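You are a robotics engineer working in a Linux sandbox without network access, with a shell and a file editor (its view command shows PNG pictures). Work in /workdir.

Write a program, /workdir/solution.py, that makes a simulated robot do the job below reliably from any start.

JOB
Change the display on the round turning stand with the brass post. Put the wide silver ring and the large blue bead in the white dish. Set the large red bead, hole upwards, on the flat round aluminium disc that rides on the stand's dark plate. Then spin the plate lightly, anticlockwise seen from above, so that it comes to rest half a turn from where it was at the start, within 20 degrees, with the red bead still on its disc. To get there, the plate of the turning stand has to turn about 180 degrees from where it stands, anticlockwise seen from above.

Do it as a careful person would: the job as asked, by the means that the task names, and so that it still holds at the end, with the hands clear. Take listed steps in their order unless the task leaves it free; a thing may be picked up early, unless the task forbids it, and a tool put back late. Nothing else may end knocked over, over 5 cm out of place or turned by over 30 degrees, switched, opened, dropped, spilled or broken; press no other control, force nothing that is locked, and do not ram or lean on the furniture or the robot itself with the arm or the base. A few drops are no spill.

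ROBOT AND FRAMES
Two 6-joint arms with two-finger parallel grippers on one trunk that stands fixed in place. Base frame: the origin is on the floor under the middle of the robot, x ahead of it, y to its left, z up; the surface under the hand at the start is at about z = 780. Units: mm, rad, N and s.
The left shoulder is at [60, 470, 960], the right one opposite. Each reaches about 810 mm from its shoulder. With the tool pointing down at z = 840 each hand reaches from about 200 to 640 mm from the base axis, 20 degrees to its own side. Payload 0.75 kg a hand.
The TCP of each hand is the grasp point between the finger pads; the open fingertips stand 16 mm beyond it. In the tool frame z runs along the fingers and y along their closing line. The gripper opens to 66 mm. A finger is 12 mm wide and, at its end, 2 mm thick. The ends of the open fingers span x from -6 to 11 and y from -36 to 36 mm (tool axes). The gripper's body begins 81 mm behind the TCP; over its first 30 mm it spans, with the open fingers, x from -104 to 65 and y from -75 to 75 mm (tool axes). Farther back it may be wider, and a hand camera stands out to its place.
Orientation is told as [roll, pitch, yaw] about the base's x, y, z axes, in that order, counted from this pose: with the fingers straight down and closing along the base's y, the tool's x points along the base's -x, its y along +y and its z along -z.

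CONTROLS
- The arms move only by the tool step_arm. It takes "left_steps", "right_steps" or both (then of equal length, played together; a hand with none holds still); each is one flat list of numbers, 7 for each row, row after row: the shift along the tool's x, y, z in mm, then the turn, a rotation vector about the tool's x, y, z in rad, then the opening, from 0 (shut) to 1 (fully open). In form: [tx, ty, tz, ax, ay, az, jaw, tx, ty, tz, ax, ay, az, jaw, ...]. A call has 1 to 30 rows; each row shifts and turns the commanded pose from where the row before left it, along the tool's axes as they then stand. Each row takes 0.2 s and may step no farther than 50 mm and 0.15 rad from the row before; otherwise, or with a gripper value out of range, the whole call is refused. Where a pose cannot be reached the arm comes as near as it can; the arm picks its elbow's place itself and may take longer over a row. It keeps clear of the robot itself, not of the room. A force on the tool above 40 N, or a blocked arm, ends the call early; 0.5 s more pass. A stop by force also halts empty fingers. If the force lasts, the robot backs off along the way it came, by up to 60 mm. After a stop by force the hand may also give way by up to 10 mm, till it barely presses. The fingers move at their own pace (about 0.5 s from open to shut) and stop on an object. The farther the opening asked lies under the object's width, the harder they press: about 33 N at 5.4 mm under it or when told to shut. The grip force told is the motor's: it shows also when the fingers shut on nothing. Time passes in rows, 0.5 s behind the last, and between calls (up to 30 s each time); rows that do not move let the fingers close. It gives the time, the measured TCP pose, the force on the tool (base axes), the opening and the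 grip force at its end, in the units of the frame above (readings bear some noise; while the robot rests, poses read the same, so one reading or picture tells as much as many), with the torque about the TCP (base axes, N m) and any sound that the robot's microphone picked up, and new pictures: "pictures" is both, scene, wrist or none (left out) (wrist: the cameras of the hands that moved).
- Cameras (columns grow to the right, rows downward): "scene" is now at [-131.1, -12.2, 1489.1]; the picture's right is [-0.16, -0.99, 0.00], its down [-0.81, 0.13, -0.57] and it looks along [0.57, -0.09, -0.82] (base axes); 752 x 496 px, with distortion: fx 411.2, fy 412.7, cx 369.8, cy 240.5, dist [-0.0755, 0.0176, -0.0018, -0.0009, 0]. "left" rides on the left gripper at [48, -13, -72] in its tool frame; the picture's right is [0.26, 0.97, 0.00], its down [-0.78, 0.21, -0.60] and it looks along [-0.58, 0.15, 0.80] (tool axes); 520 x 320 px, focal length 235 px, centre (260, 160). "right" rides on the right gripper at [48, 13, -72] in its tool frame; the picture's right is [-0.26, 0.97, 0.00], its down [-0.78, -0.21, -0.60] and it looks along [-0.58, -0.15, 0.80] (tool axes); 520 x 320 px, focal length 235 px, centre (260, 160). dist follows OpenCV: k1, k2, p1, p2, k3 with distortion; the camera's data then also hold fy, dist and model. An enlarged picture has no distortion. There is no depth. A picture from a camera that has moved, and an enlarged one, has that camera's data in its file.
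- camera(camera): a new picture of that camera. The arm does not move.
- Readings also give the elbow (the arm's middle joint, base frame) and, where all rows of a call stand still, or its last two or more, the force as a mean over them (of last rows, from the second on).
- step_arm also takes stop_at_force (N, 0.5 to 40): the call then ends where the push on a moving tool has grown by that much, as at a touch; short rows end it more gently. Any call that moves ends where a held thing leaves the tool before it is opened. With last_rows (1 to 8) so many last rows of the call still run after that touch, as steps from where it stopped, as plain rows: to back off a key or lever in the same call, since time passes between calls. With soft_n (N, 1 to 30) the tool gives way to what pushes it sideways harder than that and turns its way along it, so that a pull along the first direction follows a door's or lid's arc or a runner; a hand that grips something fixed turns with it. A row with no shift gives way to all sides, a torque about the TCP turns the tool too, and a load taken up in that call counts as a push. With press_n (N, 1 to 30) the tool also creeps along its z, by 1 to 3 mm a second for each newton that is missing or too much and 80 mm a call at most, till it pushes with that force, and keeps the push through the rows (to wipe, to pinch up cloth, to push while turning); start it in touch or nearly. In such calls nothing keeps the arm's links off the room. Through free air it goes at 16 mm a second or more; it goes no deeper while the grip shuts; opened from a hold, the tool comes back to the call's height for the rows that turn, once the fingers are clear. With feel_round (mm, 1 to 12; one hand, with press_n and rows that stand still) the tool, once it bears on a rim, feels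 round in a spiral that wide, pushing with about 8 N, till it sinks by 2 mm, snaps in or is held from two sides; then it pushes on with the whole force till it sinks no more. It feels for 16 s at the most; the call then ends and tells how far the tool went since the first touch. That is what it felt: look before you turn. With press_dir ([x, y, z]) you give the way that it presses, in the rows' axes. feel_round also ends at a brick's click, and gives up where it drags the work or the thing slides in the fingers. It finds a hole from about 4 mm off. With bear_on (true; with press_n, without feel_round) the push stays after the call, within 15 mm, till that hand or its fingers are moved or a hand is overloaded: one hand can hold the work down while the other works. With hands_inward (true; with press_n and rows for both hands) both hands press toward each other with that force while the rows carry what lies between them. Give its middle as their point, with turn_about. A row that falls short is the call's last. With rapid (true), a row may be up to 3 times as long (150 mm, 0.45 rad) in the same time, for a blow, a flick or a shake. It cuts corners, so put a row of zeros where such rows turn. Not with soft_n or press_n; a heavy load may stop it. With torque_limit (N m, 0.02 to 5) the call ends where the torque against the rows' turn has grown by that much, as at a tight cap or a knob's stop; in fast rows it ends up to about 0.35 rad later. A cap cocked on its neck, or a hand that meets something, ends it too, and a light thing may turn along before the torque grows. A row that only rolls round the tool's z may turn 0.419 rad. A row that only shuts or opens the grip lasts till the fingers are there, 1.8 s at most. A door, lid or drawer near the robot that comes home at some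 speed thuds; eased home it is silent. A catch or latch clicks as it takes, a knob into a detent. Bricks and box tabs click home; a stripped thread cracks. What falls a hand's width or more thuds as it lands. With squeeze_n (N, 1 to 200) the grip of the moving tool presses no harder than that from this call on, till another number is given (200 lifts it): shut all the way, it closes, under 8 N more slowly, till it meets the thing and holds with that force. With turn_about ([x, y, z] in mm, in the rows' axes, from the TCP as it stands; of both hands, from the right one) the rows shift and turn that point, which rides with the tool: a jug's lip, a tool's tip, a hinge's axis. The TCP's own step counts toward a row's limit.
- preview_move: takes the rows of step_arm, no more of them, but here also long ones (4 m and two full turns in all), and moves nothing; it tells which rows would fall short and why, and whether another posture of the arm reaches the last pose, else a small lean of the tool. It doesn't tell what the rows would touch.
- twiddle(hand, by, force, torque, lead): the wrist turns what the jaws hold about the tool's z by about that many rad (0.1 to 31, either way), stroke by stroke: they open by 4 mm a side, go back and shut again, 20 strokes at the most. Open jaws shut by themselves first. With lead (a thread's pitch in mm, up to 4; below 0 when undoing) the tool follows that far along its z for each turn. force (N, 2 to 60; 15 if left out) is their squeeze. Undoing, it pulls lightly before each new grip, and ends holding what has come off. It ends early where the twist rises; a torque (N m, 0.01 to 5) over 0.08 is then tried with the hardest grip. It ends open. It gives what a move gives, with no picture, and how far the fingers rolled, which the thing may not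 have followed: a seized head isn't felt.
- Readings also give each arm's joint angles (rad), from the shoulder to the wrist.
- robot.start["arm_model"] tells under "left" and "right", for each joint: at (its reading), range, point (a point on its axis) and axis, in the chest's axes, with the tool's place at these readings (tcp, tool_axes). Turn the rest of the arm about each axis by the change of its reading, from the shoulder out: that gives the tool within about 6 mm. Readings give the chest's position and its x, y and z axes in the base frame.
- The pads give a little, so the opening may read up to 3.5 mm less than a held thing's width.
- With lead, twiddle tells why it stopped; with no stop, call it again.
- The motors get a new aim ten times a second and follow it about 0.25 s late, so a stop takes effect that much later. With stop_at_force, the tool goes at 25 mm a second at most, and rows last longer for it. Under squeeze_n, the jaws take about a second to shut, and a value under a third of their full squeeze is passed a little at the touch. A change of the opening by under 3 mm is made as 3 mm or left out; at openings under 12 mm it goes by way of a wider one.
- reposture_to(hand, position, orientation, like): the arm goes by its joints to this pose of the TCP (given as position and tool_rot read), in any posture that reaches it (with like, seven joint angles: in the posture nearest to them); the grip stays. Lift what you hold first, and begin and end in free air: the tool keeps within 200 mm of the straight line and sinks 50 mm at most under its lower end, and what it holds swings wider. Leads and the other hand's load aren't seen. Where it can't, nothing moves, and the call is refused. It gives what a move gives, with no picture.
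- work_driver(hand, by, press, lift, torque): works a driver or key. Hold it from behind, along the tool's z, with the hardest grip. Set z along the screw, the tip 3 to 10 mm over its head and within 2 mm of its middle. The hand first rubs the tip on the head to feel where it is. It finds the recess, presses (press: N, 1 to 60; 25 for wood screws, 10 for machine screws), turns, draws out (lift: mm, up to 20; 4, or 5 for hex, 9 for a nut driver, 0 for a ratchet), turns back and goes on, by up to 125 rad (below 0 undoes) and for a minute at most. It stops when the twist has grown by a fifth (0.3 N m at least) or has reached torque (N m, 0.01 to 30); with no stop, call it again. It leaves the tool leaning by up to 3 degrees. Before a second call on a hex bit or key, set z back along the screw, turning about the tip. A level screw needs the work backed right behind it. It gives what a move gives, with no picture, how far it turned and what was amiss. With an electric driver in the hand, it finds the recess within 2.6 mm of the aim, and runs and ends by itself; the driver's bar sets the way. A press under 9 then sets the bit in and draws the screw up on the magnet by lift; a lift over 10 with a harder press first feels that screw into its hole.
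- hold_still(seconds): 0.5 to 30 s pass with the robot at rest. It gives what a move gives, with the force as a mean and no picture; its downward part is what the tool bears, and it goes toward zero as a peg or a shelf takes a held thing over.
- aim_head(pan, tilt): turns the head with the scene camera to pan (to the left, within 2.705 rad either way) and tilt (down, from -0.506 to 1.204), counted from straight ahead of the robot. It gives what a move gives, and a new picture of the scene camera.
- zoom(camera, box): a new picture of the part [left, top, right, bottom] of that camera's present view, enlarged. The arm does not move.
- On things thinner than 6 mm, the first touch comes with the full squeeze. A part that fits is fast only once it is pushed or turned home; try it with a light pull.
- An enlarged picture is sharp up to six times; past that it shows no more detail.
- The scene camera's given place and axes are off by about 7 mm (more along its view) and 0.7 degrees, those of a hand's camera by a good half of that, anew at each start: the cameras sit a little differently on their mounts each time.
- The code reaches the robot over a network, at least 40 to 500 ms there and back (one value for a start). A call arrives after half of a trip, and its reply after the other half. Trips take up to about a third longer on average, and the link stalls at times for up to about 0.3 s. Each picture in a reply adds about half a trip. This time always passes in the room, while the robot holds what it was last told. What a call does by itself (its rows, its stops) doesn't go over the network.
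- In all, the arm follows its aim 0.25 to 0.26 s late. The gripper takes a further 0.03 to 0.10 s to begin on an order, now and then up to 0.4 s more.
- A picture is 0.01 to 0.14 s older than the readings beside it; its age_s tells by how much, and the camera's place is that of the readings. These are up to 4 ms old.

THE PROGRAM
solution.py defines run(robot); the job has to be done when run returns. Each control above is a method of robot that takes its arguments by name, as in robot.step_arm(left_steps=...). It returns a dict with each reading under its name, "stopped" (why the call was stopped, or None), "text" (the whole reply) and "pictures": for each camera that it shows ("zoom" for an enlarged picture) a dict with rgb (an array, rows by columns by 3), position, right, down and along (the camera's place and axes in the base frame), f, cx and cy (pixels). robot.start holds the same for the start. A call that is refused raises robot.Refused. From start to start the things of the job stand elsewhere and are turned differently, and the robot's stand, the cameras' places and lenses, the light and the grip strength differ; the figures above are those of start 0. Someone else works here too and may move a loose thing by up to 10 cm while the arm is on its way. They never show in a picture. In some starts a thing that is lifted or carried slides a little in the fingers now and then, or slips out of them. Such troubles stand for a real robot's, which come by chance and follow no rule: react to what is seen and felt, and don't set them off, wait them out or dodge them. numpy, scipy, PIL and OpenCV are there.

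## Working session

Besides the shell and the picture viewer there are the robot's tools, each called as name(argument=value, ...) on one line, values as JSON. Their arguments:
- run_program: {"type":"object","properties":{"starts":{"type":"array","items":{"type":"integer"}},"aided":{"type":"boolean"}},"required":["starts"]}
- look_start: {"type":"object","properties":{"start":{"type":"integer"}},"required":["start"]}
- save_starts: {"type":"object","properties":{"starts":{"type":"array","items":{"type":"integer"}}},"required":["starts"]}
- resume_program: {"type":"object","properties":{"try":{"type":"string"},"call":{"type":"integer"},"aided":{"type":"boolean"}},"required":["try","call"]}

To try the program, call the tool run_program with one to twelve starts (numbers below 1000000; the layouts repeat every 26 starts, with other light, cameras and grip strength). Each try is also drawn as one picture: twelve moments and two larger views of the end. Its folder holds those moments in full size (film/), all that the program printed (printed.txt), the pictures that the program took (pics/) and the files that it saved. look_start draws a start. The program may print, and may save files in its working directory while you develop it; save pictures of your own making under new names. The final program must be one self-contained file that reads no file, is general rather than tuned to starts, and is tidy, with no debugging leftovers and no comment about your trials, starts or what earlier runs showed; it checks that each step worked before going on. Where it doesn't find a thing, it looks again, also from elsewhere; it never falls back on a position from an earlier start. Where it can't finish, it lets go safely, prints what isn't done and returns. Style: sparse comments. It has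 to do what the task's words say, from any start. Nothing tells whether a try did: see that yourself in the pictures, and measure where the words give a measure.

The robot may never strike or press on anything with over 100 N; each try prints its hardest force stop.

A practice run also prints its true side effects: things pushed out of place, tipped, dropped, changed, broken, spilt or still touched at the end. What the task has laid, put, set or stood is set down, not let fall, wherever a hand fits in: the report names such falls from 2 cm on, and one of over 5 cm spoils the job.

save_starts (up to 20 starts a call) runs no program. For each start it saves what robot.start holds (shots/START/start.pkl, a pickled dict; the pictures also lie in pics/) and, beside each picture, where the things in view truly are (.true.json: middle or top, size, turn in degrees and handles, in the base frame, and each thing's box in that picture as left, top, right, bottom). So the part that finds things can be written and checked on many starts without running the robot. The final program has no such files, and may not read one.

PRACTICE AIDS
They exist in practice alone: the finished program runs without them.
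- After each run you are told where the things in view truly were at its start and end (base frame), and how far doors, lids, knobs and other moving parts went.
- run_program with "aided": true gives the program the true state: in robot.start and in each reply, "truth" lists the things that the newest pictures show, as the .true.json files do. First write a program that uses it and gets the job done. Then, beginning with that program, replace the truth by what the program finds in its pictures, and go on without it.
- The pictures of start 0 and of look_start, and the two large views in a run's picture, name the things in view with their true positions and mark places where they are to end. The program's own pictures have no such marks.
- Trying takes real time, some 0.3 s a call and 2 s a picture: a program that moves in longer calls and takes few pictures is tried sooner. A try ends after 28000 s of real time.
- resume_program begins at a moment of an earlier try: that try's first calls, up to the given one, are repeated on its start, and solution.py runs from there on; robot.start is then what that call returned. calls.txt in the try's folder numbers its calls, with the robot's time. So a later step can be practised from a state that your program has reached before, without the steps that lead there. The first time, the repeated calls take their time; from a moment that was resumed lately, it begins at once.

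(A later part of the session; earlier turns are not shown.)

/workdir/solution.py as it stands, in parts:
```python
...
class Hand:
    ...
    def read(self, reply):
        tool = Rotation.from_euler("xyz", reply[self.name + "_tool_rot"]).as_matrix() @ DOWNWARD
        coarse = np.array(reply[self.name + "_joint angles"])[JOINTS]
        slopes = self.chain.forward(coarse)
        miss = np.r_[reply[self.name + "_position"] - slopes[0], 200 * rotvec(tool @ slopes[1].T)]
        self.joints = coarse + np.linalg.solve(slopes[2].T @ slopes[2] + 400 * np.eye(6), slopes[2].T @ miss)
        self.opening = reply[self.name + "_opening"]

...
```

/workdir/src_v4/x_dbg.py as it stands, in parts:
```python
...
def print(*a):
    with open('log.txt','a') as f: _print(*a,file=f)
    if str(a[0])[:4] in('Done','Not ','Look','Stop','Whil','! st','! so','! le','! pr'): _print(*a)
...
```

run_program(starts=[250,251,252,253,254,255,256,257])

```text
start 250: the program ran to its end; ended at 294 s after 197 calls; force stops 0; side effects: none; picture: runs/040_start250/film.png
truly, at the start (base frame, mm): wide silver ring middle [353.0, -60.0, 815.0], turned -117.0 degrees; trinket dish middle [262.0, 103.0, 792.0], turned -136.0 degrees; large blue ceramic bead middle [391.0, -155.0, 819.0], turned 79.0 degrees; large red ceramic bead middle [333.0, -270.0, 787.0], turned 156.0 degrees; aluminium pendant blank middle [311.0, -114.0, 813.0], turned -113.0 degrees; plate of the turning stand middle [360.0, -100.0, 813.0], turned to 0.0 degrees (shut 0.0, open 360.0); turning display stand middle [360.0, -100.0, 790.0], turned -90.0 degrees; start key of the UV lamp middle [565.0, 25.0, 869.0], slid to -0.0 (shut 0.0, open 2.0); spool of purple and white waxed thread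 middle [611.0, -456.0, 805.0], turned -90.0 degrees; spool of rust brown waxed thread middle [610.0, -355.0, 805.0], turned -90.0 degrees; silver flower link middle [559.0, -302.0, 789.0], turned -114.0 degrees; silver flower link middle [569.0, -305.0, 788.0], turned -70.0 degrees; bead box middle [630.0, -400.0, 805.0], turned -90.0 degrees; spool of black waxed thread middle [651.0, -378.0, 804.0], turned -90.0 degrees; tray of the UV lamp middle [565.0, 65.0, 802.0], slid to 0.0 (shut 0.0, open 92.0); banded hank of black cord middle [671.0, -484.0, 809.0], turned -90.0 degrees
truly, at the end (base frame, mm): wide silver ring middle [262.0, 112.0, 791.0], turned 33.0 degrees; trinket dish middle [262.0, 103.0, 792.0], turned -136.0 degrees; large blue ceramic bead middle [262.0, 87.0, 795.0], turned 76.0 degrees; large red ceramic bead middle [404.0, -89.0, 822.0], turned -18.0 degrees; aluminium pendant blank middle [408.0, -86.0, 813.0], turned 68.0 degrees; plate of the turning stand middle [359.0, -101.0, 813.0], turned to 180.5 degrees (shut 0.0, open 360.0); turning display stand middle [359.0, -101.0, 790.0], turned -90.0 degrees; ram of the press middle [575.0, 390.0, 927.0], slid to -0.0 (shut 0.0, open 40.0); lever of the embossing press middle [577.0, 352.0, 1015.0], turned to -0.0 degrees (shut 0.0, open 76.0); silver flower link middle [559.0, -302.0, 789.0], turned -114.0 degrees; mould of pink resin gel middle [505.0, 200.0, 788.0], turned -90.0 degrees; spool of rust brown waxed thread middle [610.0, -355.0, 805.0], turned -90.0 degrees; spool of purple and white waxed thread middle [611.0, -456.0, 805.0], turned -90.0 degrees; bead box middle [630.0, -400.0, 805.0], turned -90.0 degrees; spool of black waxed thread middle [651.0, -378.0, 804.0],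 turned -90.0 degrees; blue tape measure middle [667.0, -304.0, 793.0], its own corners [[672.0, -305.0, 787.0], [678.0, -294.0, 787.0], [678.0, -293.0, 800.0], [672.0, -305.0, 800.0]], 14% lying open
truly, parts that move: plate of the turning stand turns from 0 (shut) to 360 (open) degrees: 0 at the start, -1.2 to 180.5 on the way, 180.5 at the end; start key of the UV lamp slides from 0 (shut) to 2 (open) mm: -0 at the start, -0 to -0 on the way, -0 at the end; tray of the UV lamp slides from 0 (shut) to 92 (open) mm: 0 at the start, 0 to 0 on the way, 0 at the end; lever of the embossing press turns from 0 (shut) to 76 (open) degrees: -0 at the start, -0 to -0 on the way, -0 at the end; ram of the press slides from 0 (shut) to 40 (open) mm: -0 at the start, -0 to -0 on the way, -0 at the end
Done; the plate turned 180 degrees.

start 251: the program ran to its end; ended at 387 s after 330 calls; force stops 0; side effects: none; picture: runs/040_start251/film.png
truly, at the start (base frame, mm): wide silver ring middle [375.0, 9.0, 815.0], turned 176.0 degrees; trinket dish middle [384.0, 105.0, 792.0], turned 169.0 degrees; large blue ceramic bead middle [388.0, -103.0, 819.0], turned -68.0 degrees; large red ceramic bead middle [277.0, -196.0, 787.0], turned -158.0 degrees; aluminium pendant blank middle [308.0, -46.0, 813.0], turned -105.0 degrees; plate of the turning stand middle [360.0, -50.0, 813.0], turned to 0.0 degrees (shut 0.0, open 360.0); turning display stand middle [360.0, -50.0, 790.0], turned -90.0 degrees; start key of the UV lamp middle [565.0, 75.0, 869.0], slid to -0.0 (shut 0.0, open 2.0); tray of the UV lamp middle [565.0, 115.0, 802.0], slid to 0.0 (shut 0.0, open 92.0); UV resin lamp middle [595.0, 115.0, 824.0], turned -90.0 degrees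; silver flower link middle [559.0, -252.0, 789.0], turned -114.0 degrees; silver flower link middle [558.0, -265.0, 787.0], turned -48.0 degrees; silver flower link middle [572.0, -244.0, 788.0], turned -42.0 degrees; mould of pink resin gel middle [505.0, 250.0, 788.0], turned -90.0 degrees; spool of rust brown waxed thread middle [610.0, -305.0, 805.0], turned -90.0 degrees; bead box middle [630.0, -350.0, 805.0], turned -90.0 degrees
truly, at the end (base frame, mm): wide silver ring middle [394.0, 94.0, 791.0], turned -162.0 degrees; trinket dish middle [384.0, 105.0, 792.0], turned 169.0 degrees; large blue ceramic bead middle [371.0, 116.0, 795.0], turned -68.0 degrees; large red ceramic bead middle [413.0, -49.0, 822.0], turned 10.0 degrees; aluminium pendant blank middle [413.0, -48.0, 813.0], turned 81.0 degrees; plate of the turning stand middle [361.0, -49.0, 813.0], turned to 185.5 degrees (shut 0.0, open 360.0); lever of the embossing press middle [577.0, 402.0, 1015.0], turned to -0.0 degrees (shut 0.0, open 76.0); mould of pink resin gel middle [505.0, 250.0, 788.0], turned -90.0 degrees; ram of the press middle [575.0, 440.0, 927.0], slid to -0.0 (shut 0.0, open 40.0); silver flower link middle [558.0, -265.0, 787.0], turned -48.0 degrees; turning display stand middle [361.0, -49.0, 790.0], turned -90.0 degrees; silver flower link middle [572.0, -244.0, 788.0], turned -42.0 degrees; spool of rust brown waxed thread middle [610.0, -305.0, 805.0], turned -90.0 degrees; spool of purple and white waxed thread middle [611.0, -406.0, 805.0], turned -90.0 degrees; brass bangle middle [330.0, -650.0, 784.0], turned -90.0 degrees; bead box middle [630.0, -350.0, 805.0], turned -90.0 degrees
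truly, parts that move: plate of the turning stand turns from 0 (shut) to 360 (open) degrees: 0 at the start, -4.8 to 185.5 on the way, 185.5 at the end; start key of the UV lamp slides from 0 (shut) to 2 (open) mm: -0 at the start, -0 to -0 on the way, -0 at the end; tray of the UV lamp slides from 0 (shut) to 92 (open) mm: 0 at the start, 0 to 0 on the way, 0 at the end; lever of the embossing press turns from 0 (shut) to 76 (open) degrees: -0 at the start, -0 to -0 on the way, -0 at the end; ram of the press slides from 0 (shut) to 40 (open) mm: -0 at the start, -0 to -0 on the way, -0 at the end
Looking again, because no free way is within reach
Looking again, because no free way is within reach
Done; the plate turned 186 degrees.

start 252: the program ran to its end; ended at 257 s after 236 calls; force stops 0; side effects: none; picture: runs/040_start252/film.png
truly, at the start (base frame, mm): wide silver ring middle [416.0, 15.0, 815.0], turned 88.0 degrees; trinket dish middle [324.0, 206.0, 792.0], turned 49.0 degrees; large blue ceramic bead middle [387.0, -49.0, 819.0], turned 60.0 degrees; large red ceramic bead middle [332.0, -126.0, 787.0], turned 94.0 degrees; aluminium pendant blank middle [329.0, -11.0, 813.0], turned -104.0 degrees; plate of the turning stand middle [360.0, 0.0, 813.0], turned to -0.0 degrees (shut 0.0, open 360.0); turning display stand middle [360.0, 0.0, 790.0], turned -90.0 degrees; start key of the UV lamp middle [565.0, 125.0, 869.0], slid to -0.0 (shut 0.0, open 2.0); tray of the UV lamp middle [565.0, 165.0, 802.0], slid to 0.0 (shut 0.0, open 92.0); UV resin lamp middle [595.0, 165.0, 824.0], turned -90.0 degrees; mould of pink resin gel middle [505.0, 300.0, 788.0], turned -90.0 degrees; silver flower link middle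 [559.0, -202.0, 789.0], turned -114.0 degrees; silver flower link middle [572.0, -194.0, 788.0], turned -42.0 degrees; spool of rust brown waxed thread middle [610.0, -255.0, 805.0], turned -90.0 degrees; lever of the embossing press middle [577.0, 452.0, 1015.0], turned to -0.0 degrees (shut 0.0, open 76.0); bead box middle [630.0, -300.0, 805.0], turned -90.0 degrees
truly, at the end (base frame, mm): wide silver ring middle [343.0, 204.0, 791.0], turned 168.0 degrees; trinket dish middle [325.0, 206.0, 792.0], turned 50.0 degrees; large blue ceramic bead middle [313.0, 217.0, 795.0], turned 62.0 degrees; large red ceramic bead middle [382.0, -15.0, 822.0], turned -140.0 degrees; aluminium pendant blank middle [383.0, -14.0, 813.0], turned 82.0 degrees; plate of the turning stand middle [360.0, 0.0, 813.0], turned to 185.8 degrees (shut 0.0, open 360.0); mould of pink resin gel middle [505.0, 300.0, 788.0], turned -90.0 degrees; brass bangle middle [330.0, -600.0, 784.0], turned -90.0 degrees; lever of the embossing press middle [577.0, 452.0, 1015.0], turned to -0.0 degrees (shut 0.0, open 76.0); ram of the press middle [575.0, 490.0, 927.0], slid to -0.0 (shut 0.0, open 40.0); start key of the UV lamp middle [565.0, 125.0, 869.0], slid to -0.0 (shut 0.0, open 2.0); tray of the UV lamp middle [565.0, 165.0, 802.0], slid to 0.0 (shut 0.0, open 92.0); spool of purple and white waxed thread middle [611.0, -356.0, 805.0], turned -90.0 degrees; spool of rust brown waxed thread middle [610.0, -255.0, 805.0], turned -90.0 degrees; UV resin lamp middle [595.0, 165.0, 824.0], turned -90.0 degrees; turning display stand middle [360.0, 0.0, 790.0], turned -90.0 degrees
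truly, parts that move: plate of the turning stand turns from 0 (shut) to 360 (open) degrees: -0 at the start, -6.2 to 185.8 on the way, 185.8 at the end; start key of the UV lamp slides from 0 (shut) to 2 (open) mm: -0 at the start, -0 to -0 on the way, -0 at the end; tray of the UV lamp slides from 0 (shut) to 92 (open) mm: 0 at the start, 0 to 0 on the way, 0 at the end; lever of the embossing press turns from 0 (shut) to 76 (open) degrees: -0 at the start, -0 to -0 on the way, -0 at the end; ram of the press slides from 0 (shut) to 40 (open) mm: -0 at the start, -0 to -0 on the way, -0 at the end
Done; the plate turned 186 degrees.

start 253: the program ran to its end; ended at 240 s after 226 calls; force stops 0; side effects: none; picture: runs/040_start253/film.png
truly, at the start (base frame, mm): wide silver ring middle [329.0, 49.0, 815.0], turned -91.0 degrees; trinket dish middle [317.0, 183.0, 792.0], turned -5.0 degrees; large blue ceramic bead middle [397.0, -16.0, 819.0], turned -7.0 degrees; large red ceramic bead middle [275.0, -148.0, 787.0], turned -88.0 degrees; aluminium pendant blank middle [333.0, -17.0, 813.0], turned 175.0 degrees; plate of the turning stand middle [360.0, 0.0, 813.0], turned to 0.0 degrees (shut 0.0, open 360.0); turning display stand middle [360.0, 0.0, 790.0], turned -90.0 degrees; start key of the UV lamp middle [565.0, 125.0, 869.0], slid to -0.0 (shut 0.0, open 2.0); tray of the UV lamp middle [565.0, 165.0, 802.0], slid to 0.0 (shut 0.0, open 92.0); silver flower link middle [559.0, -202.0, 789.0], turned -114.0 degrees; silver flower link middle [558.0, -215.0, 787.0], turned -48.0 degrees; UV resin lamp middle [595.0, 165.0, 824.0], turned -90.0 degrees; silver flower link middle [569.0, -205.0, 788.0], turned -70.0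 degrees; mould of pink resin gel middle [505.0, 300.0, 788.0], turned -90.0 degrees; spool of rust brown waxed thread middle [610.0, -255.0, 805.0], turned -90.0 degrees; spool of purple and white waxed thread middle [611.0, -356.0, 805.0], turned -90.0 degrees
truly, at the end (base frame, mm): wide silver ring middle [308.0, 192.0, 791.0], turned -84.0 degrees; trinket dish middle [317.0, 183.0, 792.0], turned -5.0 degrees; large blue ceramic bead middle [329.0, 169.0, 795.0], turned -25.0 degrees; large red ceramic bead middle [385.0, 17.0, 822.0], turned 86.0 degrees; aluminium pendant blank middle [386.0, 18.0, 813.0], turned -2.0 degrees; plate of the turning stand middle [360.0, 0.0, 813.0], turned to 182.7 degrees (shut 0.0, open 360.0); mould of pink resin gel middle [505.0, 300.0, 788.0], turned -90.0 degrees; lever of the embossing press middle [577.0, 452.0, 1015.0], turned to -0.0 degrees (shut 0.0, open 76.0); ram of the press middle [575.0, 490.0, 927.0], slid to -0.0 (shut 0.0, open 40.0); brass bangle middle [330.0, -600.0, 784.0], turned -90.0 degrees; start key of the UV lamp middle [565.0, 125.0, 869.0], slid to -0.0 (shut 0.0, open 2.0); tray of the UV lamp middle [565.0, 165.0, 802.0], slid to 0.0 (shut 0.0, open 92.0); spool of purple and white waxed thread middle [611.0, -356.0, 805.0], turned -90.0 degrees; spool of rust brown waxed thread middle [610.0, -255.0, 805.0], turned -90.0 degrees; UV resin lamp middle [595.0, 165.0, 824.0], turned -90.0 degrees; turning display stand middle [360.0, 0.0, 790.0], turned -90.0 degrees
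truly, parts that move: plate of the turning stand turns from 0 (shut) to 360 (open) degrees: 0 at the start, -1.3 to 182.7 on the way, 182.7 at the end; start key of the UV lamp slides from 0 (shut) to 2 (open) mm: -0 at the start, -0 to -0 on the way, -0 at the end; tray of the UV lamp slides from 0 (shut) to 92 (open) mm: 0 at the start, 0 to 0 on the way, 0 at the end; lever of the embossing press turns from 0 (shut) to 76 (open) degrees: -0 at the start, -0 to -0 on the way, -0 at the end; ram of the press slides from 0 (shut) to 40 (open) mm: -0 at the start, -0 to -0 on the way, -0 at the end
Done; the plate turned 183 degrees.

start 254: the program ran to its end; ended at 345 s after 250 calls; force stops 0; side effects: none; picture: runs/040_start254/film.png
truly, at the start (base frame, mm): wide silver ring middle [403.0, -84.0, 815.0], turned 115.0 degrees; trinket dish middle [287.0, 52.0, 792.0], turned -5.0 degrees; large blue ceramic bead middle [349.0, -68.0, 819.0], turned -37.0 degrees; large red ceramic bead middle [281.0, -194.0, 787.0], turned -111.0 degrees; aluminium pendant blank middle [310.0, -110.0, 813.0], turned -164.0 degrees; plate of the turning stand middle [360.0, -100.0, 813.0], turned to -0.0 degrees (shut 0.0, open 360.0); silver flower link middle [559.0, -301.0, 789.0], turned -114.0 degrees; silver flower link middle [558.0, -315.0, 787.0], turned -48.0 degrees; turning display stand middle [360.0, -100.0, 790.0], turned -90.0 degrees; silver flower link middle [572.0, -294.0, 788.0], turned -42.0 degrees; spool of rust brown waxed thread middle [610.0, -355.0, 805.0], turned -90.0 degrees; start key of the UV lamp middle [565.0, 25.0, 869.0], slid to -0.0 (shut 0.0, open 2.0); bead box middle [630.0, -400.0, 805.0], turned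 -90.0 degrees; spool of purple and white waxed thread middle [611.0, -456.0, 805.0], turned -90.0 degrees; spool of black waxed thread middle [651.0, -378.0, 804.0], turned -90.0 degrees; blue tape measure middle [667.0, -304.0, 793.0], its own corners [[672.0, -305.0, 787.0], [678.0, -293.0, 787.0], [678.0, -293.0, 800.0], [672.0, -305.0, 800.0]], 14% lying open
truly, at the end (base frame, mm): wide silver ring middle [291.0, 68.0, 791.0], turned 18.0 degrees; trinket dish middle [286.0, 51.0, 792.0], turned -7.0 degrees; large blue ceramic bead middle [287.0, 31.0, 795.0], turned -39.0 degrees; large red ceramic bead middle [409.0, -95.0, 822.0], turned 45.0 degrees; aluminium pendant blank middle [411.0, -95.0, 813.0], turned 10.0 degrees; plate of the turning stand middle [360.0, -99.0, 813.0], turned to 175.3 degrees (shut 0.0, open 360.0); lever of the embossing press middle [577.0, 352.0, 1015.0], turned to -0.0 degrees (shut 0.0, open 76.0); ram of the press middle [575.0, 390.0, 927.0], slid to -0.0 (shut 0.0, open 40.0); turning display stand middle [360.0, -99.0, 790.0], turned -90.0 degrees; mould of pink resin gel middle [505.0, 200.0, 788.0], turned -90.0 degrees; silver flower link middle [558.0, -315.0, 787.0], turned -48.0 degrees; silver flower link middle [559.0, -301.0, 789.0], turned -114.0 degrees; spool of rust brown waxed thread middle [610.0, -355.0, 805.0], turned -90.0 degrees; spool of purple and white waxed thread middle [611.0, -456.0, 805.0], turned -90.0 degrees; bead box middle [630.0, -400.0, 805.0], turned -90.0 degrees; brass bangle middle [330.0, -700.0, 784.0], turned -90.0 degrees
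truly, parts that move: plate of the turning stand turns from 0 (shut) to 360 (open) degrees: -0 at the start, -0 to 175.3 on the way, 175.3 at the end; start key of the UV lamp slides from 0 (shut) to 2 (open) mm: -0 at the start, -0 to -0 on the way, -0 at the end; lever of the embossing press turns from 0 (shut) to 76 (open) degrees: -0 at the start, -0 to -0 on the way, -0 at the end; ram of the press slides from 0 (shut) to 40 (open) mm: -0 at the start, -0 to -0 on the way, -0 at the end; tray of the UV lamp slides from 0 (shut) to 92 (open) mm: 0 at the start, 0 to 0 on the way, 0 at the end
Done; the plate turned 175 degrees.

start 255: the program ran to its end; ended at 259 s after 240 calls; force stops 0; side effects: none; picture: runs/040_start255/film.png
truly, at the start (base frame, mm): wide silver ring middle [337.0, -4.0, 815.0], turned -171.0 degrees; trinket dish middle [380.0, 163.0, 792.0], turned -10.0 degrees; large blue ceramic bead middle [361.0, -74.0, 819.0], turned -95.0 degrees; large red ceramic bead middle [325.0, -259.0, 787.0], turned 131.0 degrees; aluminium pendant blank middle [322.0, -61.0, 813.0], turned -127.0 degrees; plate of the turning stand middle [360.0, -50.0, 813.0], turned to 0.0 degrees (shut 0.0, open 360.0); start key of the UV lamp middle [565.0, 75.0, 869.0], slid to -0.0 (shut 0.0, open 2.0); turning display stand middle [360.0, -50.0, 790.0], turned -90.0 degrees; tray of the UV lamp middle [565.0, 115.0, 802.0], slid to 0.0 (shut 0.0, open 92.0); UV resin lamp middle [595.0, 115.0, 824.0], turned -90.0 degrees; mould of pink resin gel middle [505.0, 250.0, 788.0], turned -90.0 degrees; silver flower link middle [558.0, -265.0, 787.0], turned -48.0 degrees; silver flower link middle [559.0, -251.0, 789.0],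 turned -114.0 degrees; silver flower link middle [569.0, -255.0, 788.0], turned -70.0 degrees; spool of rust brown waxed thread middle [610.0, -305.0, 805.0], turned -90.0 degrees; silver flower link middle [572.0, -244.0, 788.0], turned -42.0 degrees
truly, at the end (base frame, mm): wide silver ring middle [370.0, 170.0, 791.0], turned -155.0 degrees; trinket dish middle [380.0, 163.0, 792.0], turned -10.0 degrees; large blue ceramic bead middle [395.0, 147.0, 795.0], turned -179.0 degrees; large red ceramic bead middle [391.0, -34.0, 822.0], turned -58.0 degrees; aluminium pendant blank middle [395.0, -31.0, 813.0], turned 66.0 degrees; plate of the turning stand middle [360.0, -50.0, 813.0], turned to 192.2 degrees (shut 0.0, open 360.0); lever of the embossing press middle [577.0, 402.0, 1015.0], turned to -0.0 degrees (shut 0.0, open 76.0); mould of pink resin gel middle [505.0, 250.0, 788.0], turned -90.0 degrees; ram of the press middle [575.0, 440.0, 927.0], slid to -0.0 (shut 0.0, open 40.0); turning display stand middle [360.0, -50.0, 790.0], turned -90.0 degrees; spool of rust brown waxed thread middle [610.0, -305.0, 805.0], turned -90.0 degrees; brass bangle middle [330.0, -650.0, 784.0], turned -90.0 degrees; spool of purple and white waxed thread middle [611.0, -406.0, 805.0], turned -90.0 degrees; bead box middle [630.0, -350.0, 805.0], turned -90.0 degrees; tray of the UV lamp middle [565.0, 115.0, 802.0], slid to 0.0 (shut 0.0, open 92.0); start key of the UV lamp middle [565.0, 75.0, 869.0], slid to -0.0 (shut 0.0, open 2.0)
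truly, parts that move: plate of the turning stand turns from 0 (shut) to 360 (open) degrees: 0 at the start, -2.9 to 192.2 on the way, 192.2 at the end; start key of the UV lamp slides from 0 (shut) to 2 (open) mm: -0 at the start, -0 to -0 on the way, -0 at the end; tray of the UV lamp slides from 0 (shut) to 92 (open) mm: 0 at the start, 0 to 0 on the way, 0 at the end; lever of the embossing press turns from 0 (shut) to 76 (open) degrees: -0 at the start, -0 to -0 on the way, -0 at the end; ram of the press slides from 0 (shut) to 40 (open) mm: -0 at the start, -0 to -0 on the way, -0 at the end
Done; the plate turned 193 degrees.

start 256: the program ran to its end; ended at 256 s after 231 calls; force stops 0; side effects: none; picture: runs/040_start256/film.png
truly, at the start (base frame, mm): wide silver ring middle [409.0, -46.0, 815.0], turned -46.0 degrees; trinket dish middle [448.0, 110.0, 792.0], turned -93.0 degrees; large blue ceramic bead middle [359.0, -89.0, 819.0], turned 62.0 degrees; large red ceramic bead middle [339.0, -199.0, 787.0], turned -59.0 degrees; aluminium pendant blank middle [317.0, -20.0, 813.0], turned -95.0 degrees; plate of the turning stand middle [360.0, -50.0, 813.0], turned to -0.0 degrees (shut 0.0, open 360.0); turning display stand middle [360.0, -50.0, 790.0], turned -90.0 degrees; start key of the UV lamp middle [565.0, 75.0, 869.0], slid to -0.0 (shut 0.0, open 2.0); silver flower link middle [559.0, -252.0, 789.0], turned -114.0 degrees; silver flower link middle [558.0, -265.0, 787.0], turned -48.0 degrees; silver flower link middle [572.0, -244.0, 788.0], turned -42.0 degrees; tray of the UV lamp middle [565.0, 115.0, 802.0], slid to 0.0 (shut 0.0, open 92.0); mould of pink resin gel middle [505.0, 250.0, 788.0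], turned -90.0 degrees; UV resin lamp middle [595.0, 115.0, 824.0], turned -90.0 degrees; spool of rust brown waxed thread middle [610.0, -305.0, 805.0], turned -90.0 degrees; bead box middle [630.0, -350.0, 805.0], turned -90.0 degrees
truly, at the end (base frame, mm): wide silver ring middle [458.0, 98.0, 791.0], turned 24.0 degrees; trinket dish middle [448.0, 110.0, 792.0], turned -93.0 degrees; large blue ceramic bead middle [437.0, 121.0, 795.0], turned 99.0 degrees; large red ceramic bead middle [403.0, -79.0, 822.0], turned 64.0 degrees; aluminium pendant blank middle [404.0, -78.0, 813.0], turned 88.0 degrees; plate of the turning stand middle [360.0, -50.0, 813.0], turned to 182.0 degrees (shut 0.0, open 360.0); mould of pink resin gel middle [505.0, 250.0, 788.0], turned -90.0 degrees; lever of the embossing press middle [577.0, 402.0, 1015.0], turned to -0.0 degrees (shut 0.0, open 76.0); ram of the press middle [575.0, 440.0, 927.0], slid to -0.0 (shut 0.0, open 40.0); turning display stand middle [360.0, -50.0, 790.0], turned -90.0 degrees; brass bangle middle [330.0, -650.0, 784.0], turned -90.0 degrees; spool of rust brown waxed thread middle [610.0, -305.0, 805.0], turned -90.0 degrees; spool of purple and white waxed thread middle [611.0, -406.0, 805.0], turned -90.0 degrees; bead box middle [630.0, -350.0, 805.0], turned -90.0 degrees; tray of the UV lamp middle [565.0, 115.0, 802.0], slid to 0.0 (shut 0.0, open 92.0); start key of the UV lamp middle [565.0, 75.0, 869.0], slid to -0.0 (shut 0.0, open 2.0)
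truly, parts that move: plate of the turning stand turns from 0 (shut) to 360 (open) degrees: -0 at the start, -5.2 to 182 on the way, 182 at the end; start key of the UV lamp slides from 0 (shut) to 2 (open) mm: -0 at the start, -0 to -0 on the way, -0 at the end; tray of the UV lamp slides from 0 (shut) to 92 (open) mm: 0 at the start, 0 to 0 on the way, 0 at the end; lever of the embossing press turns from 0 (shut) to 76 (open) degrees: -0 at the start, -0 to -0 on the way, -0 at the end; ram of the press slides from 0 (shut) to 40 (open) mm: -0 at the start, -0 to -0 on the way, -0 at the end
Done; the plate turned 182 degrees.

start 257: the program ran to its end; ended at 307 s after 249 calls; force stops 0; side effects: none; picture: runs/040_start257/film.png
truly, at the start (base frame, mm): wide silver ring middle [425.0, 3.0, 815.0], turned -171.0 degrees; trinket dish middle [357.0, 144.0, 792.0], turned -118.0 degrees; large blue ceramic bead middle [405.0, -72.0, 819.0], turned 3.0 degrees; large red ceramic bead middle [323.0, -274.0, 787.0], turned 110.0 degrees; aluminium pendant blank middle [357.0, -62.0, 813.0], turned 80.0 degrees; plate of the turning stand middle [410.0, -50.0, 813.0], turned to 0.0 degrees (shut 0.0, open 360.0); turning display stand middle [410.0, -50.0, 790.0], turned -90.0 degrees; start key of the UV lamp middle [615.0, 75.0, 869.0], slid to -0.0 (shut 0.0, open 2.0); tray of the UV lamp middle [615.0, 115.0, 802.0], slid to 0.0 (shut 0.0, open 92.0); silver flower link middle [609.0, -252.0, 789.0], turned -114.0 degrees; mould of pink resin gel middle [555.0, 250.0, 788.0], turned -90.0 degrees; silver flower link middle [608.0, -265.0, 787.0], turned -48.0 degrees; UV resin lamp middle [645.0, 115.0, 824.0], turned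 -90.0 degrees; silver flower link middle [622.0, -244.0, 788.0], turned -42.0 degrees; spool of rust brown waxed thread middle [660.0, -305.0, 805.0], turned -90.0 degrees; bead box middle [680.0, -350.0, 805.0], turned -90.0 degrees
truly, at the end (base frame, mm): wide silver ring middle [372.0, 131.0, 791.0], turned -156.0 degrees; trinket dish middle [357.0, 144.0, 792.0], turned -118.0 degrees; large blue ceramic bead middle [344.0, 156.0, 795.0], turned -31.0 degrees; large red ceramic bead middle [459.0, -36.0, 822.0], turned -73.0 degrees; aluminium pendant blank middle [463.0, -34.0, 813.0], turned -97.0 degrees; plate of the turning stand middle [411.0, -49.0, 813.0], turned to 182.7 degrees (shut 0.0, open 360.0); mould of pink resin gel middle [555.0, 250.0, 788.0], turned -90.0 degrees; lever of the embossing press middle [627.0, 402.0, 1015.0], turned to -0.0 degrees (shut 0.0, open 76.0); ram of the press middle [625.0, 440.0, 927.0], slid to -0.0 (shut 0.0, open 40.0); turning display stand middle [411.0, -49.0, 790.0], turned -90.0 degrees; brass bangle middle [380.0, -650.0, 784.0], turned -90.0 degrees; spool of rust brown waxed thread middle [660.0, -305.0, 805.0], turned -90.0 degrees; spool of purple and white waxed thread middle [661.0, -406.0, 805.0], turned -90.0 degrees; tray of the UV lamp middle [615.0, 115.0, 802.0], slid to 0.0 (shut 0.0, open 92.0); start key of the UV lamp middle [615.0, 75.0, 869.0], slid to -0.0 (shut 0.0, open 2.0); bead box middle [680.0, -350.0, 805.0], turned -90.0 degrees
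truly, parts that move: plate of the turning stand turns from 0 (shut) to 360 (open) degrees: 0 at the start, -8.5 to 182.7 on the way, 182.7 at the end; start key of the UV lamp slides from 0 (shut) to 2 (open) mm: -0 at the start, -0 to -0 on the way, -0 at the end; tray of the UV lamp slides from 0 (shut) to 92 (open) mm: 0 at the start, 0 to 0 on the way, 0 at the end; lever of the embossing press turns from 0 (shut) to 76 (open) degrees: -0 at the start, -0 to -0 on the way, -0 at the end; ram of the press slides from 0 (shut) to 40 (open) mm: -0 at the start, -0 to -0 on the way, -0 at the end
Done; the plate turned 183 degrees.
```

```bash
cd /workdir && md5sum solution.py solution_v3.py && wc -l solution.py && python -c "import ast;ast.parse(open('solution.py').read());print('parses')" && ls runs | tail -30 && grep -n "open(\|truth\|imwrite\|np.save\|pickle" solution.py; ls runs/040_start251 2>/dev/null
```

```text
28525e2b78b6f402a1267e817c131050  solution.py
28525e2b78b6f402a1267e817c131050  solution_v3.py
1154 solution.py
parses
037_start227
037_start228
037_start245
037_start247
038_start232
038_start233
038_start235
038_start236
038_start237
038_start238
038_start239
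038_start240
038_start273
039_start241
039_start242
039_start243
039_start244
039_start246
039_start248
039_start249
039_start260
039_start271
040_start250
040_start251
040_start252
040_start253
040_start254
040_start255
040_start256
040_start257
calls.txt
film
film.png
pics
printed.txt
solution.py
```

```bash
cd /workdir && cat solution.py | head -420
```

```text
"""Change the display on the turning stand, then spin its plate half a turn."""
import collections
import contextlib
import itertools

import cv2
import numpy as np
from scipy.spatial.transform import Rotation

TABLE_Z, PLATE_Z, DISH_RIM_Z, DISH_FLOOR_Z = 780.0, 812.0, 804.0, 788.0
FELT_R, POST_R, KNOB_R, KNOB_LOW, KNOB_TOP = 70.3, 5.0, 12.0, 881.0, 905.0
RADIUS = {"stand": 75.0, "dish": 55.0, "disc": 19.0, "ring": 14.0, "blue": 9.0, "red": 9.0}
HALF = {"disc": 1.5, "ring": 3.0, "blue": 7.0, "red": 7.0}
WORDS = {"stand": "the turning stand", "dish": "the white dish", "disc": "the aluminium disc",
         "ring": "the silver ring", "blue": "the blue bead", "red": "the red bead"}
CLUTTER_BEHIND, CLUTTER_Z = 152.0, 872.0
BODY_X, BODY_Z = 180.0, 820.0

OPEN = {"ring": 40.0, "blue": 31.0, "red": 31.0}
GAP = {"ring": 0.0, "blue": 2.0, "red": 2.0}
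HELD = {"ring": (23.5, 31.0), "blue": (11.0, 20.5), "red": (11.0, 20.5)}
STEEP = {"ring": 14.0, "blue": 8.0, "red": 8.0}
PITCHES = (-0.3, -0.15, 0.0, 0.15, 0.3, 0.45, 0.6, 0.75)
APPROACH, CARRY_Z, EMPTY_Z, OVER_Z = 55.0, 830.0, 850.0, 935.0
TWIRL, EARLY_RELEASE = 0.449, 0.12
TURN, TURN_TOLERANCE = np.pi, np.radians(16)
HEAD_POSES = ((0.0, 0.95), (0.25, 1.05), (-0.25, 0.85))

TIP, TIP_HALF, WRIST_BACK, REACH = np.array([4.0, 0.0, 16.0]), 5.08, 216.0, 578.0
UP = np.array([0.0, 0.0, 1.0])
DOWNWARD = np.diag([-1.0, 1.0, -1.0])
JOINTS = [0, 1, 3, 4, 5, 6]

WARM, GREY = np.array([1.0, 0.0, -0.8]), np.array([0.33, 0.34, 0.33])
BLUE, RED, PALE = np.array([-1.0, 0.2, 0.8]), np.array([1.0, -1.0, 0.0]), np.array([-0.3, 0.0, 1.0])

# Seen from above, a thing has more of its colour at the first radius than at the others.
PATTERNS = {"stand": (-WARM, 65, 73), "dish": (PALE, 50, 61), "disc": (GREY, 16, 22), "red": (RED, 5, 14),
            "blue": (BLUE, 5, 14), "ring": (3 * GREY, 11, 7.7, 14.2)}
# The range of a thing's red over its green and over its blue.
TINTS = {"disc": (0.6, 1.35), "ring": (0.6, 1.35), "red": (1.5, np.inf), "blue": (0.0, 0.75)}
# With fewer points of its outline in sight, a loose thing is sought from elsewhere too.
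SURE = 32


class Unfinished(Exception):
    """The job cannot go on."""


class Setback(Exception):
    """A step went wrong; look again and repeat it."""


def rot(vector):
    return cv2.Rodrigues(np.asarray(vector, float))[0]


def rotvec(matrix):
    return Rotation.from_matrix(matrix).as_rotvec()


def norm(v):
    return np.linalg.norm(v, axis=-1)


def apart(a, b):
    return norm(a[..., :2] - b[..., :2])


def unit(v):
    return v / np.maximum(norm(v), 1e-9)[..., None]


def at(point, z):
    return np.array([point[0], point[1], z], float)


def heading(angle):
    return np.stack([np.cos(angle), np.sin(angle), np.zeros_like(angle)], -1)


def bearing(v):
    return float(np.arctan2(v[1], v[0]))


def wrap(angle):
    return (angle + np.pi) % (2 * np.pi) - np.pi


# ---------------------------------------------------------------- pictures

class View:
    """A picture with its camera; the columns of `axes` are right, down and along."""

    def __init__(self, picture, position=None, axes=None):
        self.picture = picture
        self.rgb = picture["rgb"]
        self.position = np.array(picture["position"], float) if position is None else position
        self.axes = np.column_stack([picture[k] for k in ("right", "down", "along")]) if axes is None else axes
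        self.focal = np.array([picture["f"], picture.get("fy", picture["f"])])
        self.centre = np.array([picture["cx"], picture["cy"]])
        self.size = np.array(self.rgb.shape[1::-1])

    def moved(self, change, pivot):
        turn = rot(change[3:6])
        return View(self.picture, pivot + change[:3] + turn @ (self.position - pivot), turn @ self.axes)

    def project(self, points):
        local = (np.asarray(points, float) - self.position) @ self.axes
        xy = local[..., :2] / np.maximum(local[..., 2:], 1e-3)
        if self.picture.get("dist") is not None:
            k1, k2, p1, p2, k3 = self.picture["dist"]
            x, y = xy[..., 0], xy[..., 1]
            r2 = np.minimum(x * x + y * y, 2.5)
            gain = 1 + r2 * (k1 + r2 * (k2 + r2 * k3))
            xy = np.stack([x * gain + 2 * p1 * x * y + p2 * (r2 + 2 * x * x),
                           y * gain + 2 * p2 * x * y + p1 * (r2 + 2 * y * y)], -1)
        return self.centre + self.focal * xy

    def holds(self, pixels, margin=2.0):
        return np.all((pixels > margin) & (pixels < self.size - margin), axis=-1)

    def scale(self, point):
        return self.focal[0] / max((point - self.position) @ self.axes[:, 2], 1.0)

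    def colours(self, pixels):
        if "smooth" not in self.picture:
            self.picture["smooth"] = cv2.GaussianBlur(self.rgb.astype(np.float32), (0, 0), 0.8)
        grid = np.clip(np.atleast_2d(pixels) - 0.5, -9, 9999).astype(np.float32)
        flat = grid.reshape(-1, grid.shape[-2], 2)
        seen = cv2.remap(self.picture["smooth"], flat, None, cv2.INTER_LINEAR, borderMode=cv2.BORDER_REPLICATE)
        return seen.reshape(pixels.shape[:-1] + (3,))

    def plan(self, middle, half, step):
        """The picture laid on the level plane through `middle`: points, colours, visibility."""
        half = np.broadcast_to(half, 2)
        xs, ys = (np.arange(-h, h + step / 2, step) for h in half)
        points = middle + np.stack(np.broadcast_arrays(xs[:, None], ys[None], 0.0), -1)
        pixels = self.project(points)
        return points, self.colours(pixels), self.holds(pixels)


class Eye:
    """A camera at rest, with its whole view and the close-ups taken so far."""

    def __init__(self, robot, camera, wide, hidden):
        self.robot, self.camera, self.wide, self.hidden, self.close_ups = robot, camera, wide, hidden, []

    def close(self, point, radius):
        for view in self.close_ups:
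            if view.holds(view.project(point), radius * view.scale(point)):
                return view
        half = self.wide.size / 2 / np.clip(2.4 / self.wide.scale(point), 1.1, 6)
        middle = np.clip(self.wide.project(point), half, self.wide.size - half)
        reply = self.robot.zoom(camera=self.camera, box=[float(v) for v in np.r_[middle - half, middle + half]])
        self.close_ups.append(View(reply["pictures"]["zoom"], self.wide.position, self.wide.axes))
        return self.close_ups[-1]


# An outline is (points, tangents, colour weights, width). With no width it is an edge that has more of the
# colour on its left; else it is the middle of a band that has more of it than both sides.

def circle(middle, radius, colour, count=60, normal=UP, width=0.0):
    first = unit(np.cross(normal, [0.13, 0.99, 0.07]))
    second = np.cross(normal, first)
    angle = np.linspace(0, 2 * np.pi, count, endpoint=False)[:, None]
    return (middle + radius * (first * np.cos(angle) + second * np.sin(angle)),
            second * np.cos(angle) - first * np.sin(angle), colour, width)


def line(start, end, colour, count):
    share = np.linspace(0, 1, count + 2)[1:-1, None]
    return start + share * (end - start), np.tile(unit(end - start), (count, 1)), colour, 0.0


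def bead_outline(view, middle, colour):
    toward = view.position - middle
    sine = RADIUS["red"] / norm(toward)
    points, *rest = circle(toward * sine ** 2, RADIUS["red"] * np.sqrt(1 - sine ** 2), colour, 48, unit(toward))
    points[:, 2] = np.clip(points[:, 2], -HALF["red"] - 0.3, HALF["red"] + 0.3)
    return [(middle + points, *rest)]


def shaft_outline(view, middle, radius, low, high, count):
    toward = at(view.position - middle, 0)
    swing = np.arccos(min(radius / norm(toward), 0.99))
    one, other = (middle + radius * heading(bearing(toward) + s) for s in (swing, -swing))
    return [line(at(one, low), at(one, high), WARM, count), line(at(other, high), at(other, low), WARM, count)]


def stand_outline(view, middle):
    return ([circle(at(middle, PLATE_Z), FELT_R, -WARM, 112)]
            + shaft_outline(view, middle, POST_R, PLATE_Z + 3, KNOB_LOW, 16)
            + shaft_outline(view, middle, KNOB_R, KNOB_LOW + 1, KNOB_TOP - 1, 6))


def behind_post(eye, points, middle, margin=1.5):
    """Which of these points the post or its knob hides from the point `eye`."""
    hidden, ray = np.zeros(len(points), bool), points - eye
    for radius, low, high in ((POST_R, PLATE_Z, KNOB_LOW), (KNOB_R, KNOB_LOW, KNOB_TOP)):
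        share = (ray[:, :2] @ (middle - eye)[:2]) / np.maximum(norm(ray[:, :2]) ** 2, 1e-6)
        drop = np.minimum(ray[:, 2], -1e-6)
        share = np.clip(share, (high + margin - eye[2]) / drop, (low - margin - eye[2]) / drop)
        near = apart(eye + share[:, None] * ray, middle) < radius + margin
        own = (apart(points, middle) < radius + 0.5) & (points[:, 2] >= low)
        hidden |= near & (share > 0) & (share < 1) & ~own
    return hidden


def trace(view, outlines):
    """The outlines' points, their pixels and their outward directions in the picture."""
    points, tangents = (np.concatenate([o[i] for o in outlines]) for i in (0, 1))
    pixels = view.project(points)
    along = unit(view.project(points + 0.05 * tangents) - pixels)
    return points, pixels, np.stack([-along[:, 1], along[:, 0]], -1)


def contrast(view, outlines, pixels, outward, blur=1.0):
    """How strongly the picture shows the outlines at these pixels."""
    weights = np.concatenate([np.tile(o[2], (len(o[0]), 1)) for o in outlines])
    taps = np.concatenate([np.tile(np.array([-0.17, 0.17, -0.55, 0.55]) * o[3] * view.scale(o[0].mean(axis=0)) if o[3]
                                   else [-blur, -blur, blur, blur], (len(o[0]), 1)) for o in outlines])
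    seen = [np.sum(view.colours(pixels + tap[:, None] * outward) * weights, -1) for tap in taps.T]
    return (seen[0] + seen[1] - seen[2] - seen[3]) / 2


def find_edges(view, outlines, pixels, outward, reach):
    """Offset and contrast of the best edge across each outline point."""
    offsets = np.arange(-np.ceil(reach), np.ceil(reach) + 0.01, 0.5)
    fall = contrast(view, outlines, pixels + offsets[:, None, None] * outward, outward).T
    rows = np.arange(len(pixels))
    best = np.argmax((fall * np.exp(-0.5 * (offsets / reach) ** 2))[:, 1:-1], axis=1) + 1
    before, peak, after = (fall[rows, best + i] for i in (-1, 0, 1))
    shift = np.clip(0.5 * (before - after) / np.minimum(before - 2 * peak + after, -1e-6), -1.5, 1.5)
    return offsets[best] + 0.5 * shift, peak


def fit(model, spread, reach, hidden=None, start=None):
    """Fit model(x) -> (view, outlines) to the picture's edges; x has a normal prior about zero.

    Returns x, its covariance and, for each outline, how many points agree and how many are in view.
    """
    spread = np.asarray(spread, float)
    x = np.zeros(len(spread)) if start is None else np.array(start, float)
    for reach_now in (reach, 0.7 * reach, 0.5 * reach, 3.0, 2.0, 2.0):
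        reach_now = max(reach_now, 2.0)
        view, outlines = model(x)
        points, pixels, outward = trace(view, outlines)
        used = view.holds(pixels, 3) & (view.colours(pixels).min(axis=-1) < 252)
        if hidden is not None:
            used &= ~hidden(view, points)
        offset, strength = find_edges(view, outlines, pixels, outward, reach_now)
        trust = used * np.clip((strength - 3) / 12, 0, 1)
        slopes = np.stack([np.sum((trace(*model(x + 0.01 * s))[1] - pixels) * outward, 1) / 0.01
                           for s in np.diag(spread)], 1)
        step = np.zeros(len(x))
        for _ in range(6):
            weight = trust / (1 + ((offset - slopes @ step) / (0.3 * reach_now)) ** 2) ** 1.5
            information = slopes.T @ (slopes * weight[:, None]) + np.eye(len(x))
            step = np.linalg.solve(information, slopes.T @ (weight * offset) - x / spread)
        x = x + step * spread
    agrees = (trust > 0.3) & (np.abs(offset - slopes @ step) < 1.9)
    cuts = np.cumsum([len(o[0]) for o in outlines])[:-1]
    counts = np.array([[a.sum(), u.sum()] for a, u in zip(np.split(agrees, cuts), np.split(used, cuts))])
    return x, np.linalg.inv(information) * np.outer(spread, spread), counts


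def best_shift(view, outlines, reach, step, hidden=None, blur=2.5):
    """The shift in pixels that best lays the outlines on the picture's edges."""
    points, pixels, outward = trace(view, outlines)
    span = np.arange(-reach, reach + 0.1, step)
    shifts = np.stack(np.meshgrid(span, span), -1).reshape(-1, 2)
    trial = pixels + shifts[:, None]
    fall = contrast(view, outlines, trial, outward, blur)
    used = view.holds(trial, 3)
    if hidden is not None:
        used &= ~hidden(view, points)
    score = np.sum(np.tanh(fall / 35) * used, axis=1) * np.exp(-0.1 * (norm(shifts) / reach) ** 2)
    return shifts[np.argmax(score)]


def hole_direction(view, middle):
    """The direction of the dark spot on a red bead, or None if none shows."""
    toward = unit(view.position - middle)
    grid = np.stack(np.meshgrid(*[np.arange(-0.96, 0.97, 0.04)] * 2), -1).reshape(-1, 2)
    grid = grid[norm(grid) < 0.95]
    across = unit(np.cross(UP + 1e-3, toward))
    ways = grid @ [across, np.cross(toward, across)] + np.sqrt(1 - norm(grid) ** 2)[:, None] * toward
    spots = middle + HALF["red"] * ways
    around = np.array([circle(spot, 2.8, None, 8, way)[0] for spot, way in zip(spots, ways)])
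    shade = view.colours(view.project(spots))[:, 0] / (view.colours(view.project(around))[..., 0].min(axis=1) + 1)
    return ways[np.argmin(shade)] if shade.min() < 0.75 else None


def has_tint(view, name, middle):
    colours = view.colours(view.project(circle(middle, PATTERNS[name][1], None, 24)[0])) + 1
    ratios = colours[:, :1] / colours[:, 1:]
    return np.all((ratios > TINTS[name][0]) & (ratios < TINTS[name][1]), axis=1).mean() > 0.2


def felt_grain(view, middle):
    """The fine pattern of the plate's bare felt, by angle and radius."""
    points, colours, seen = view.plan(middle, 70, 0.5)
    level, inside = np.log(colours + 5), seen & (apart(points, middle) < FELT_R)
    bare = inside & (np.abs(level - np.median(level[inside], axis=0)).max(axis=-1) < 0.3)
    fine, coarse = (cv2.GaussianBlur(level.mean(axis=-1), (0, 0), blur) for blur in (1.6, 3.5))
    grain = np.sign(fine - coarse) * cv2.erode(bare.astype(np.uint8), np.ones((13, 13)))
    flags = cv2.INTER_LINEAR | cv2.WARP_FILL_OUTLIERS
    grain = cv2.warpPolar(grain.astype(np.float32), (140, 720), (140, 140), 140, flags) * np.sqrt(np.arange(140))
    return grain / max(np.linalg.norm(grain), 1e-9)


def turn_between(before, after):
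    """The anticlockwise turn that best lays one grain on the other, and how alike they then are."""
    likeness = np.fft.irfft(np.sum(np.fft.rfft(before, axis=0) * np.fft.rfft(after, axis=0).conj(), axis=1))
    return 2 * np.pi * np.argmax(likeness) / len(likeness), likeness.max()


# ---------------------------------------------------------------- the hand's shape, about its fingertips

def hand_distance(points, opening, lens):
    """Rough distance from points (tool axes, from the middle of the fingertips) to the hand."""
    x, y, back = points[..., 0], np.abs(points[..., 1]) - opening / 2, -points[..., 2]

    def outside(*excess):
        excess = np.stack(excess, -1)
        return norm(np.maximum(excess, 0)) + np.minimum(excess.max(-1), 0)

    rise = np.clip(back, 0, 70)
    finger = outside(0.93 * (np.abs(x) - 5.5 - 0.39 * rise),
                     np.maximum(0.11 * rise - y, 0.9 * (y - 2 - np.minimum(0.48 * rise, 29))), -back)
    rail = outside(np.abs(x + 2) - 38, np.abs(points[..., 1]) - 75, 97 - back)
    block = outside(np.abs(x + 70) - 36, np.abs(points[..., 1]) - 26, 97 - back)
    camera = norm(points - (lens + [5, 0, -7])) - 14
    return np.minimum(np.minimum(finger, rail), np.minimum(block, camera)), finger


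def finger_outline(opening):
    outlines = []
    for side in (-1, 1):
        corners = np.array([[9.4, 14.3, -25], [5.06, 1.62, 0], [5.08, 0, 0], [-5.08, 0, 0], [-18.7, 3.95, -35]])
        corners = (corners + [0, opening / 2 - 0.12, 0]) * [1, side, 1]
        for i, count in ((0, 20), (2, 14), (3, 20)):
            ends = corners[i:i + 2][::side]
            outlines.append(line(ends[0], ends[1], -GREY, count))
    return outlines


# ---------------------------------------------------------------- arms
# A pose is (x, y, z, pitch, roll, side): the middle of the fingertips, the hand's lean toward its
# camera and across that, and the compass angle at which the camera sits.

def attitude(pose):
    return rot(UP * pose[5]) @ rot([0, pose[3], 0]) @ rot([pose[4], 0, 0]) @ np.diag([1.0, -1.0, -1.0])


def backed(pose, distance):
    return pose - np.r_[attitude(pose)[:, 2] * distance, 0, 0, 0]


def at_height(pose, height):
    return np.r_[pose[:2], height, pose[3:]]


def raised(pose, height):
    return at_height(pose, max(height, pose[2]))


def lifted(pose, distance):
    return pose + np.r_[UP * distance, 0, 0, 0]


def between(start, end, step=20.0, turn=0.11):
    count = max(norm(end[:3] - start[:3]) / step, norm(end[3:] - start[3:]) / turn, 1)
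    return list(np.linspace(start, end, int(np.ceil(count)) + 1)[1:])


class Chain:
    def __init__(self, model, chest):
        self.zero, self.limits = np.array(model["at"])[JOINTS], np.array(model["range"])[JOINTS]
        self.points, self.axes = np.array(model["point"])[JOINTS] + chest, unit(np.array(model["axis"])[JOINTS])
        self.tcp, self.tool = np.array(model["tcp"]) + chest, rot(rotvec(np.array(model["tool_axes"]).T))

    def forward(self, joints):
        turn, shift, points, axes = np.eye(3), np.zeros(3), [], []
        for axis, point, angle in zip(self.axes, self.points, joints - self.zero):
            points.append(turn @ point + shift)
            axes.append(turn @ axis)
            step = rot(axis * angle)
            shift, turn = shift + turn @ (point - step @ point), turn @ step
        tcp = turn @ self.tcp + shift
        return tcp, turn @ self.tool, np.vstack([np.cross(axes, tcp - points).T, 200 * np.transpose(axes)])

    def inverse(self, tcp, tool, joints):
        for _ in range(40):
            place, turn, slopes = self.forward(joints)
            miss = np.r_[tcp - place, 200 * cv2.Rodrigues(tool @ turn.T)[0][:, 0]]
            if norm(miss) < 0.005:
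                return joints
            step = np.linalg.solve(slopes.T @ slopes + np.eye(6), slopes.T @ miss)
            joints = joints + step * min(1, 0.3 / np.abs(step).max())
        return None


class Hand:
    """An arm whose true pose is estimated: joint offsets, a shift of its base and one of its fingertips."""

    def __init__(self, robot, name):
        self.robot, self.name, self.sign = robot, name, 1 if name == "left" else -1
        self.chain = Chain(robot.start["arm_model"][name], np.array(robot.start["chest position"]))
        self.shoulder = self.chain.points[1]
        self.sag, self.slack = np.array([0, 3, 1, 1, 2, 0]) / 1000, np.array([3, 18, 6, 3, 4, 4]) / 1000
        along, right = unit(np.array([-0.5773, 0.1535 * self.sign, 0.802])), np.array([0.257 * self.sign, 0.9664, 0])
        self.lens = np.array([48.0, -13.0 * self.sign, -71.7]) - TIP
        self.lens_axes = np.column_stack([right, np.cross(along, right), along])
        self.jaw, self.held, self.lens_known, self.failed_grips = 66.0, None, False, []
        self.forget()
        self.read(robot.start)
        self.command = self.joints
```

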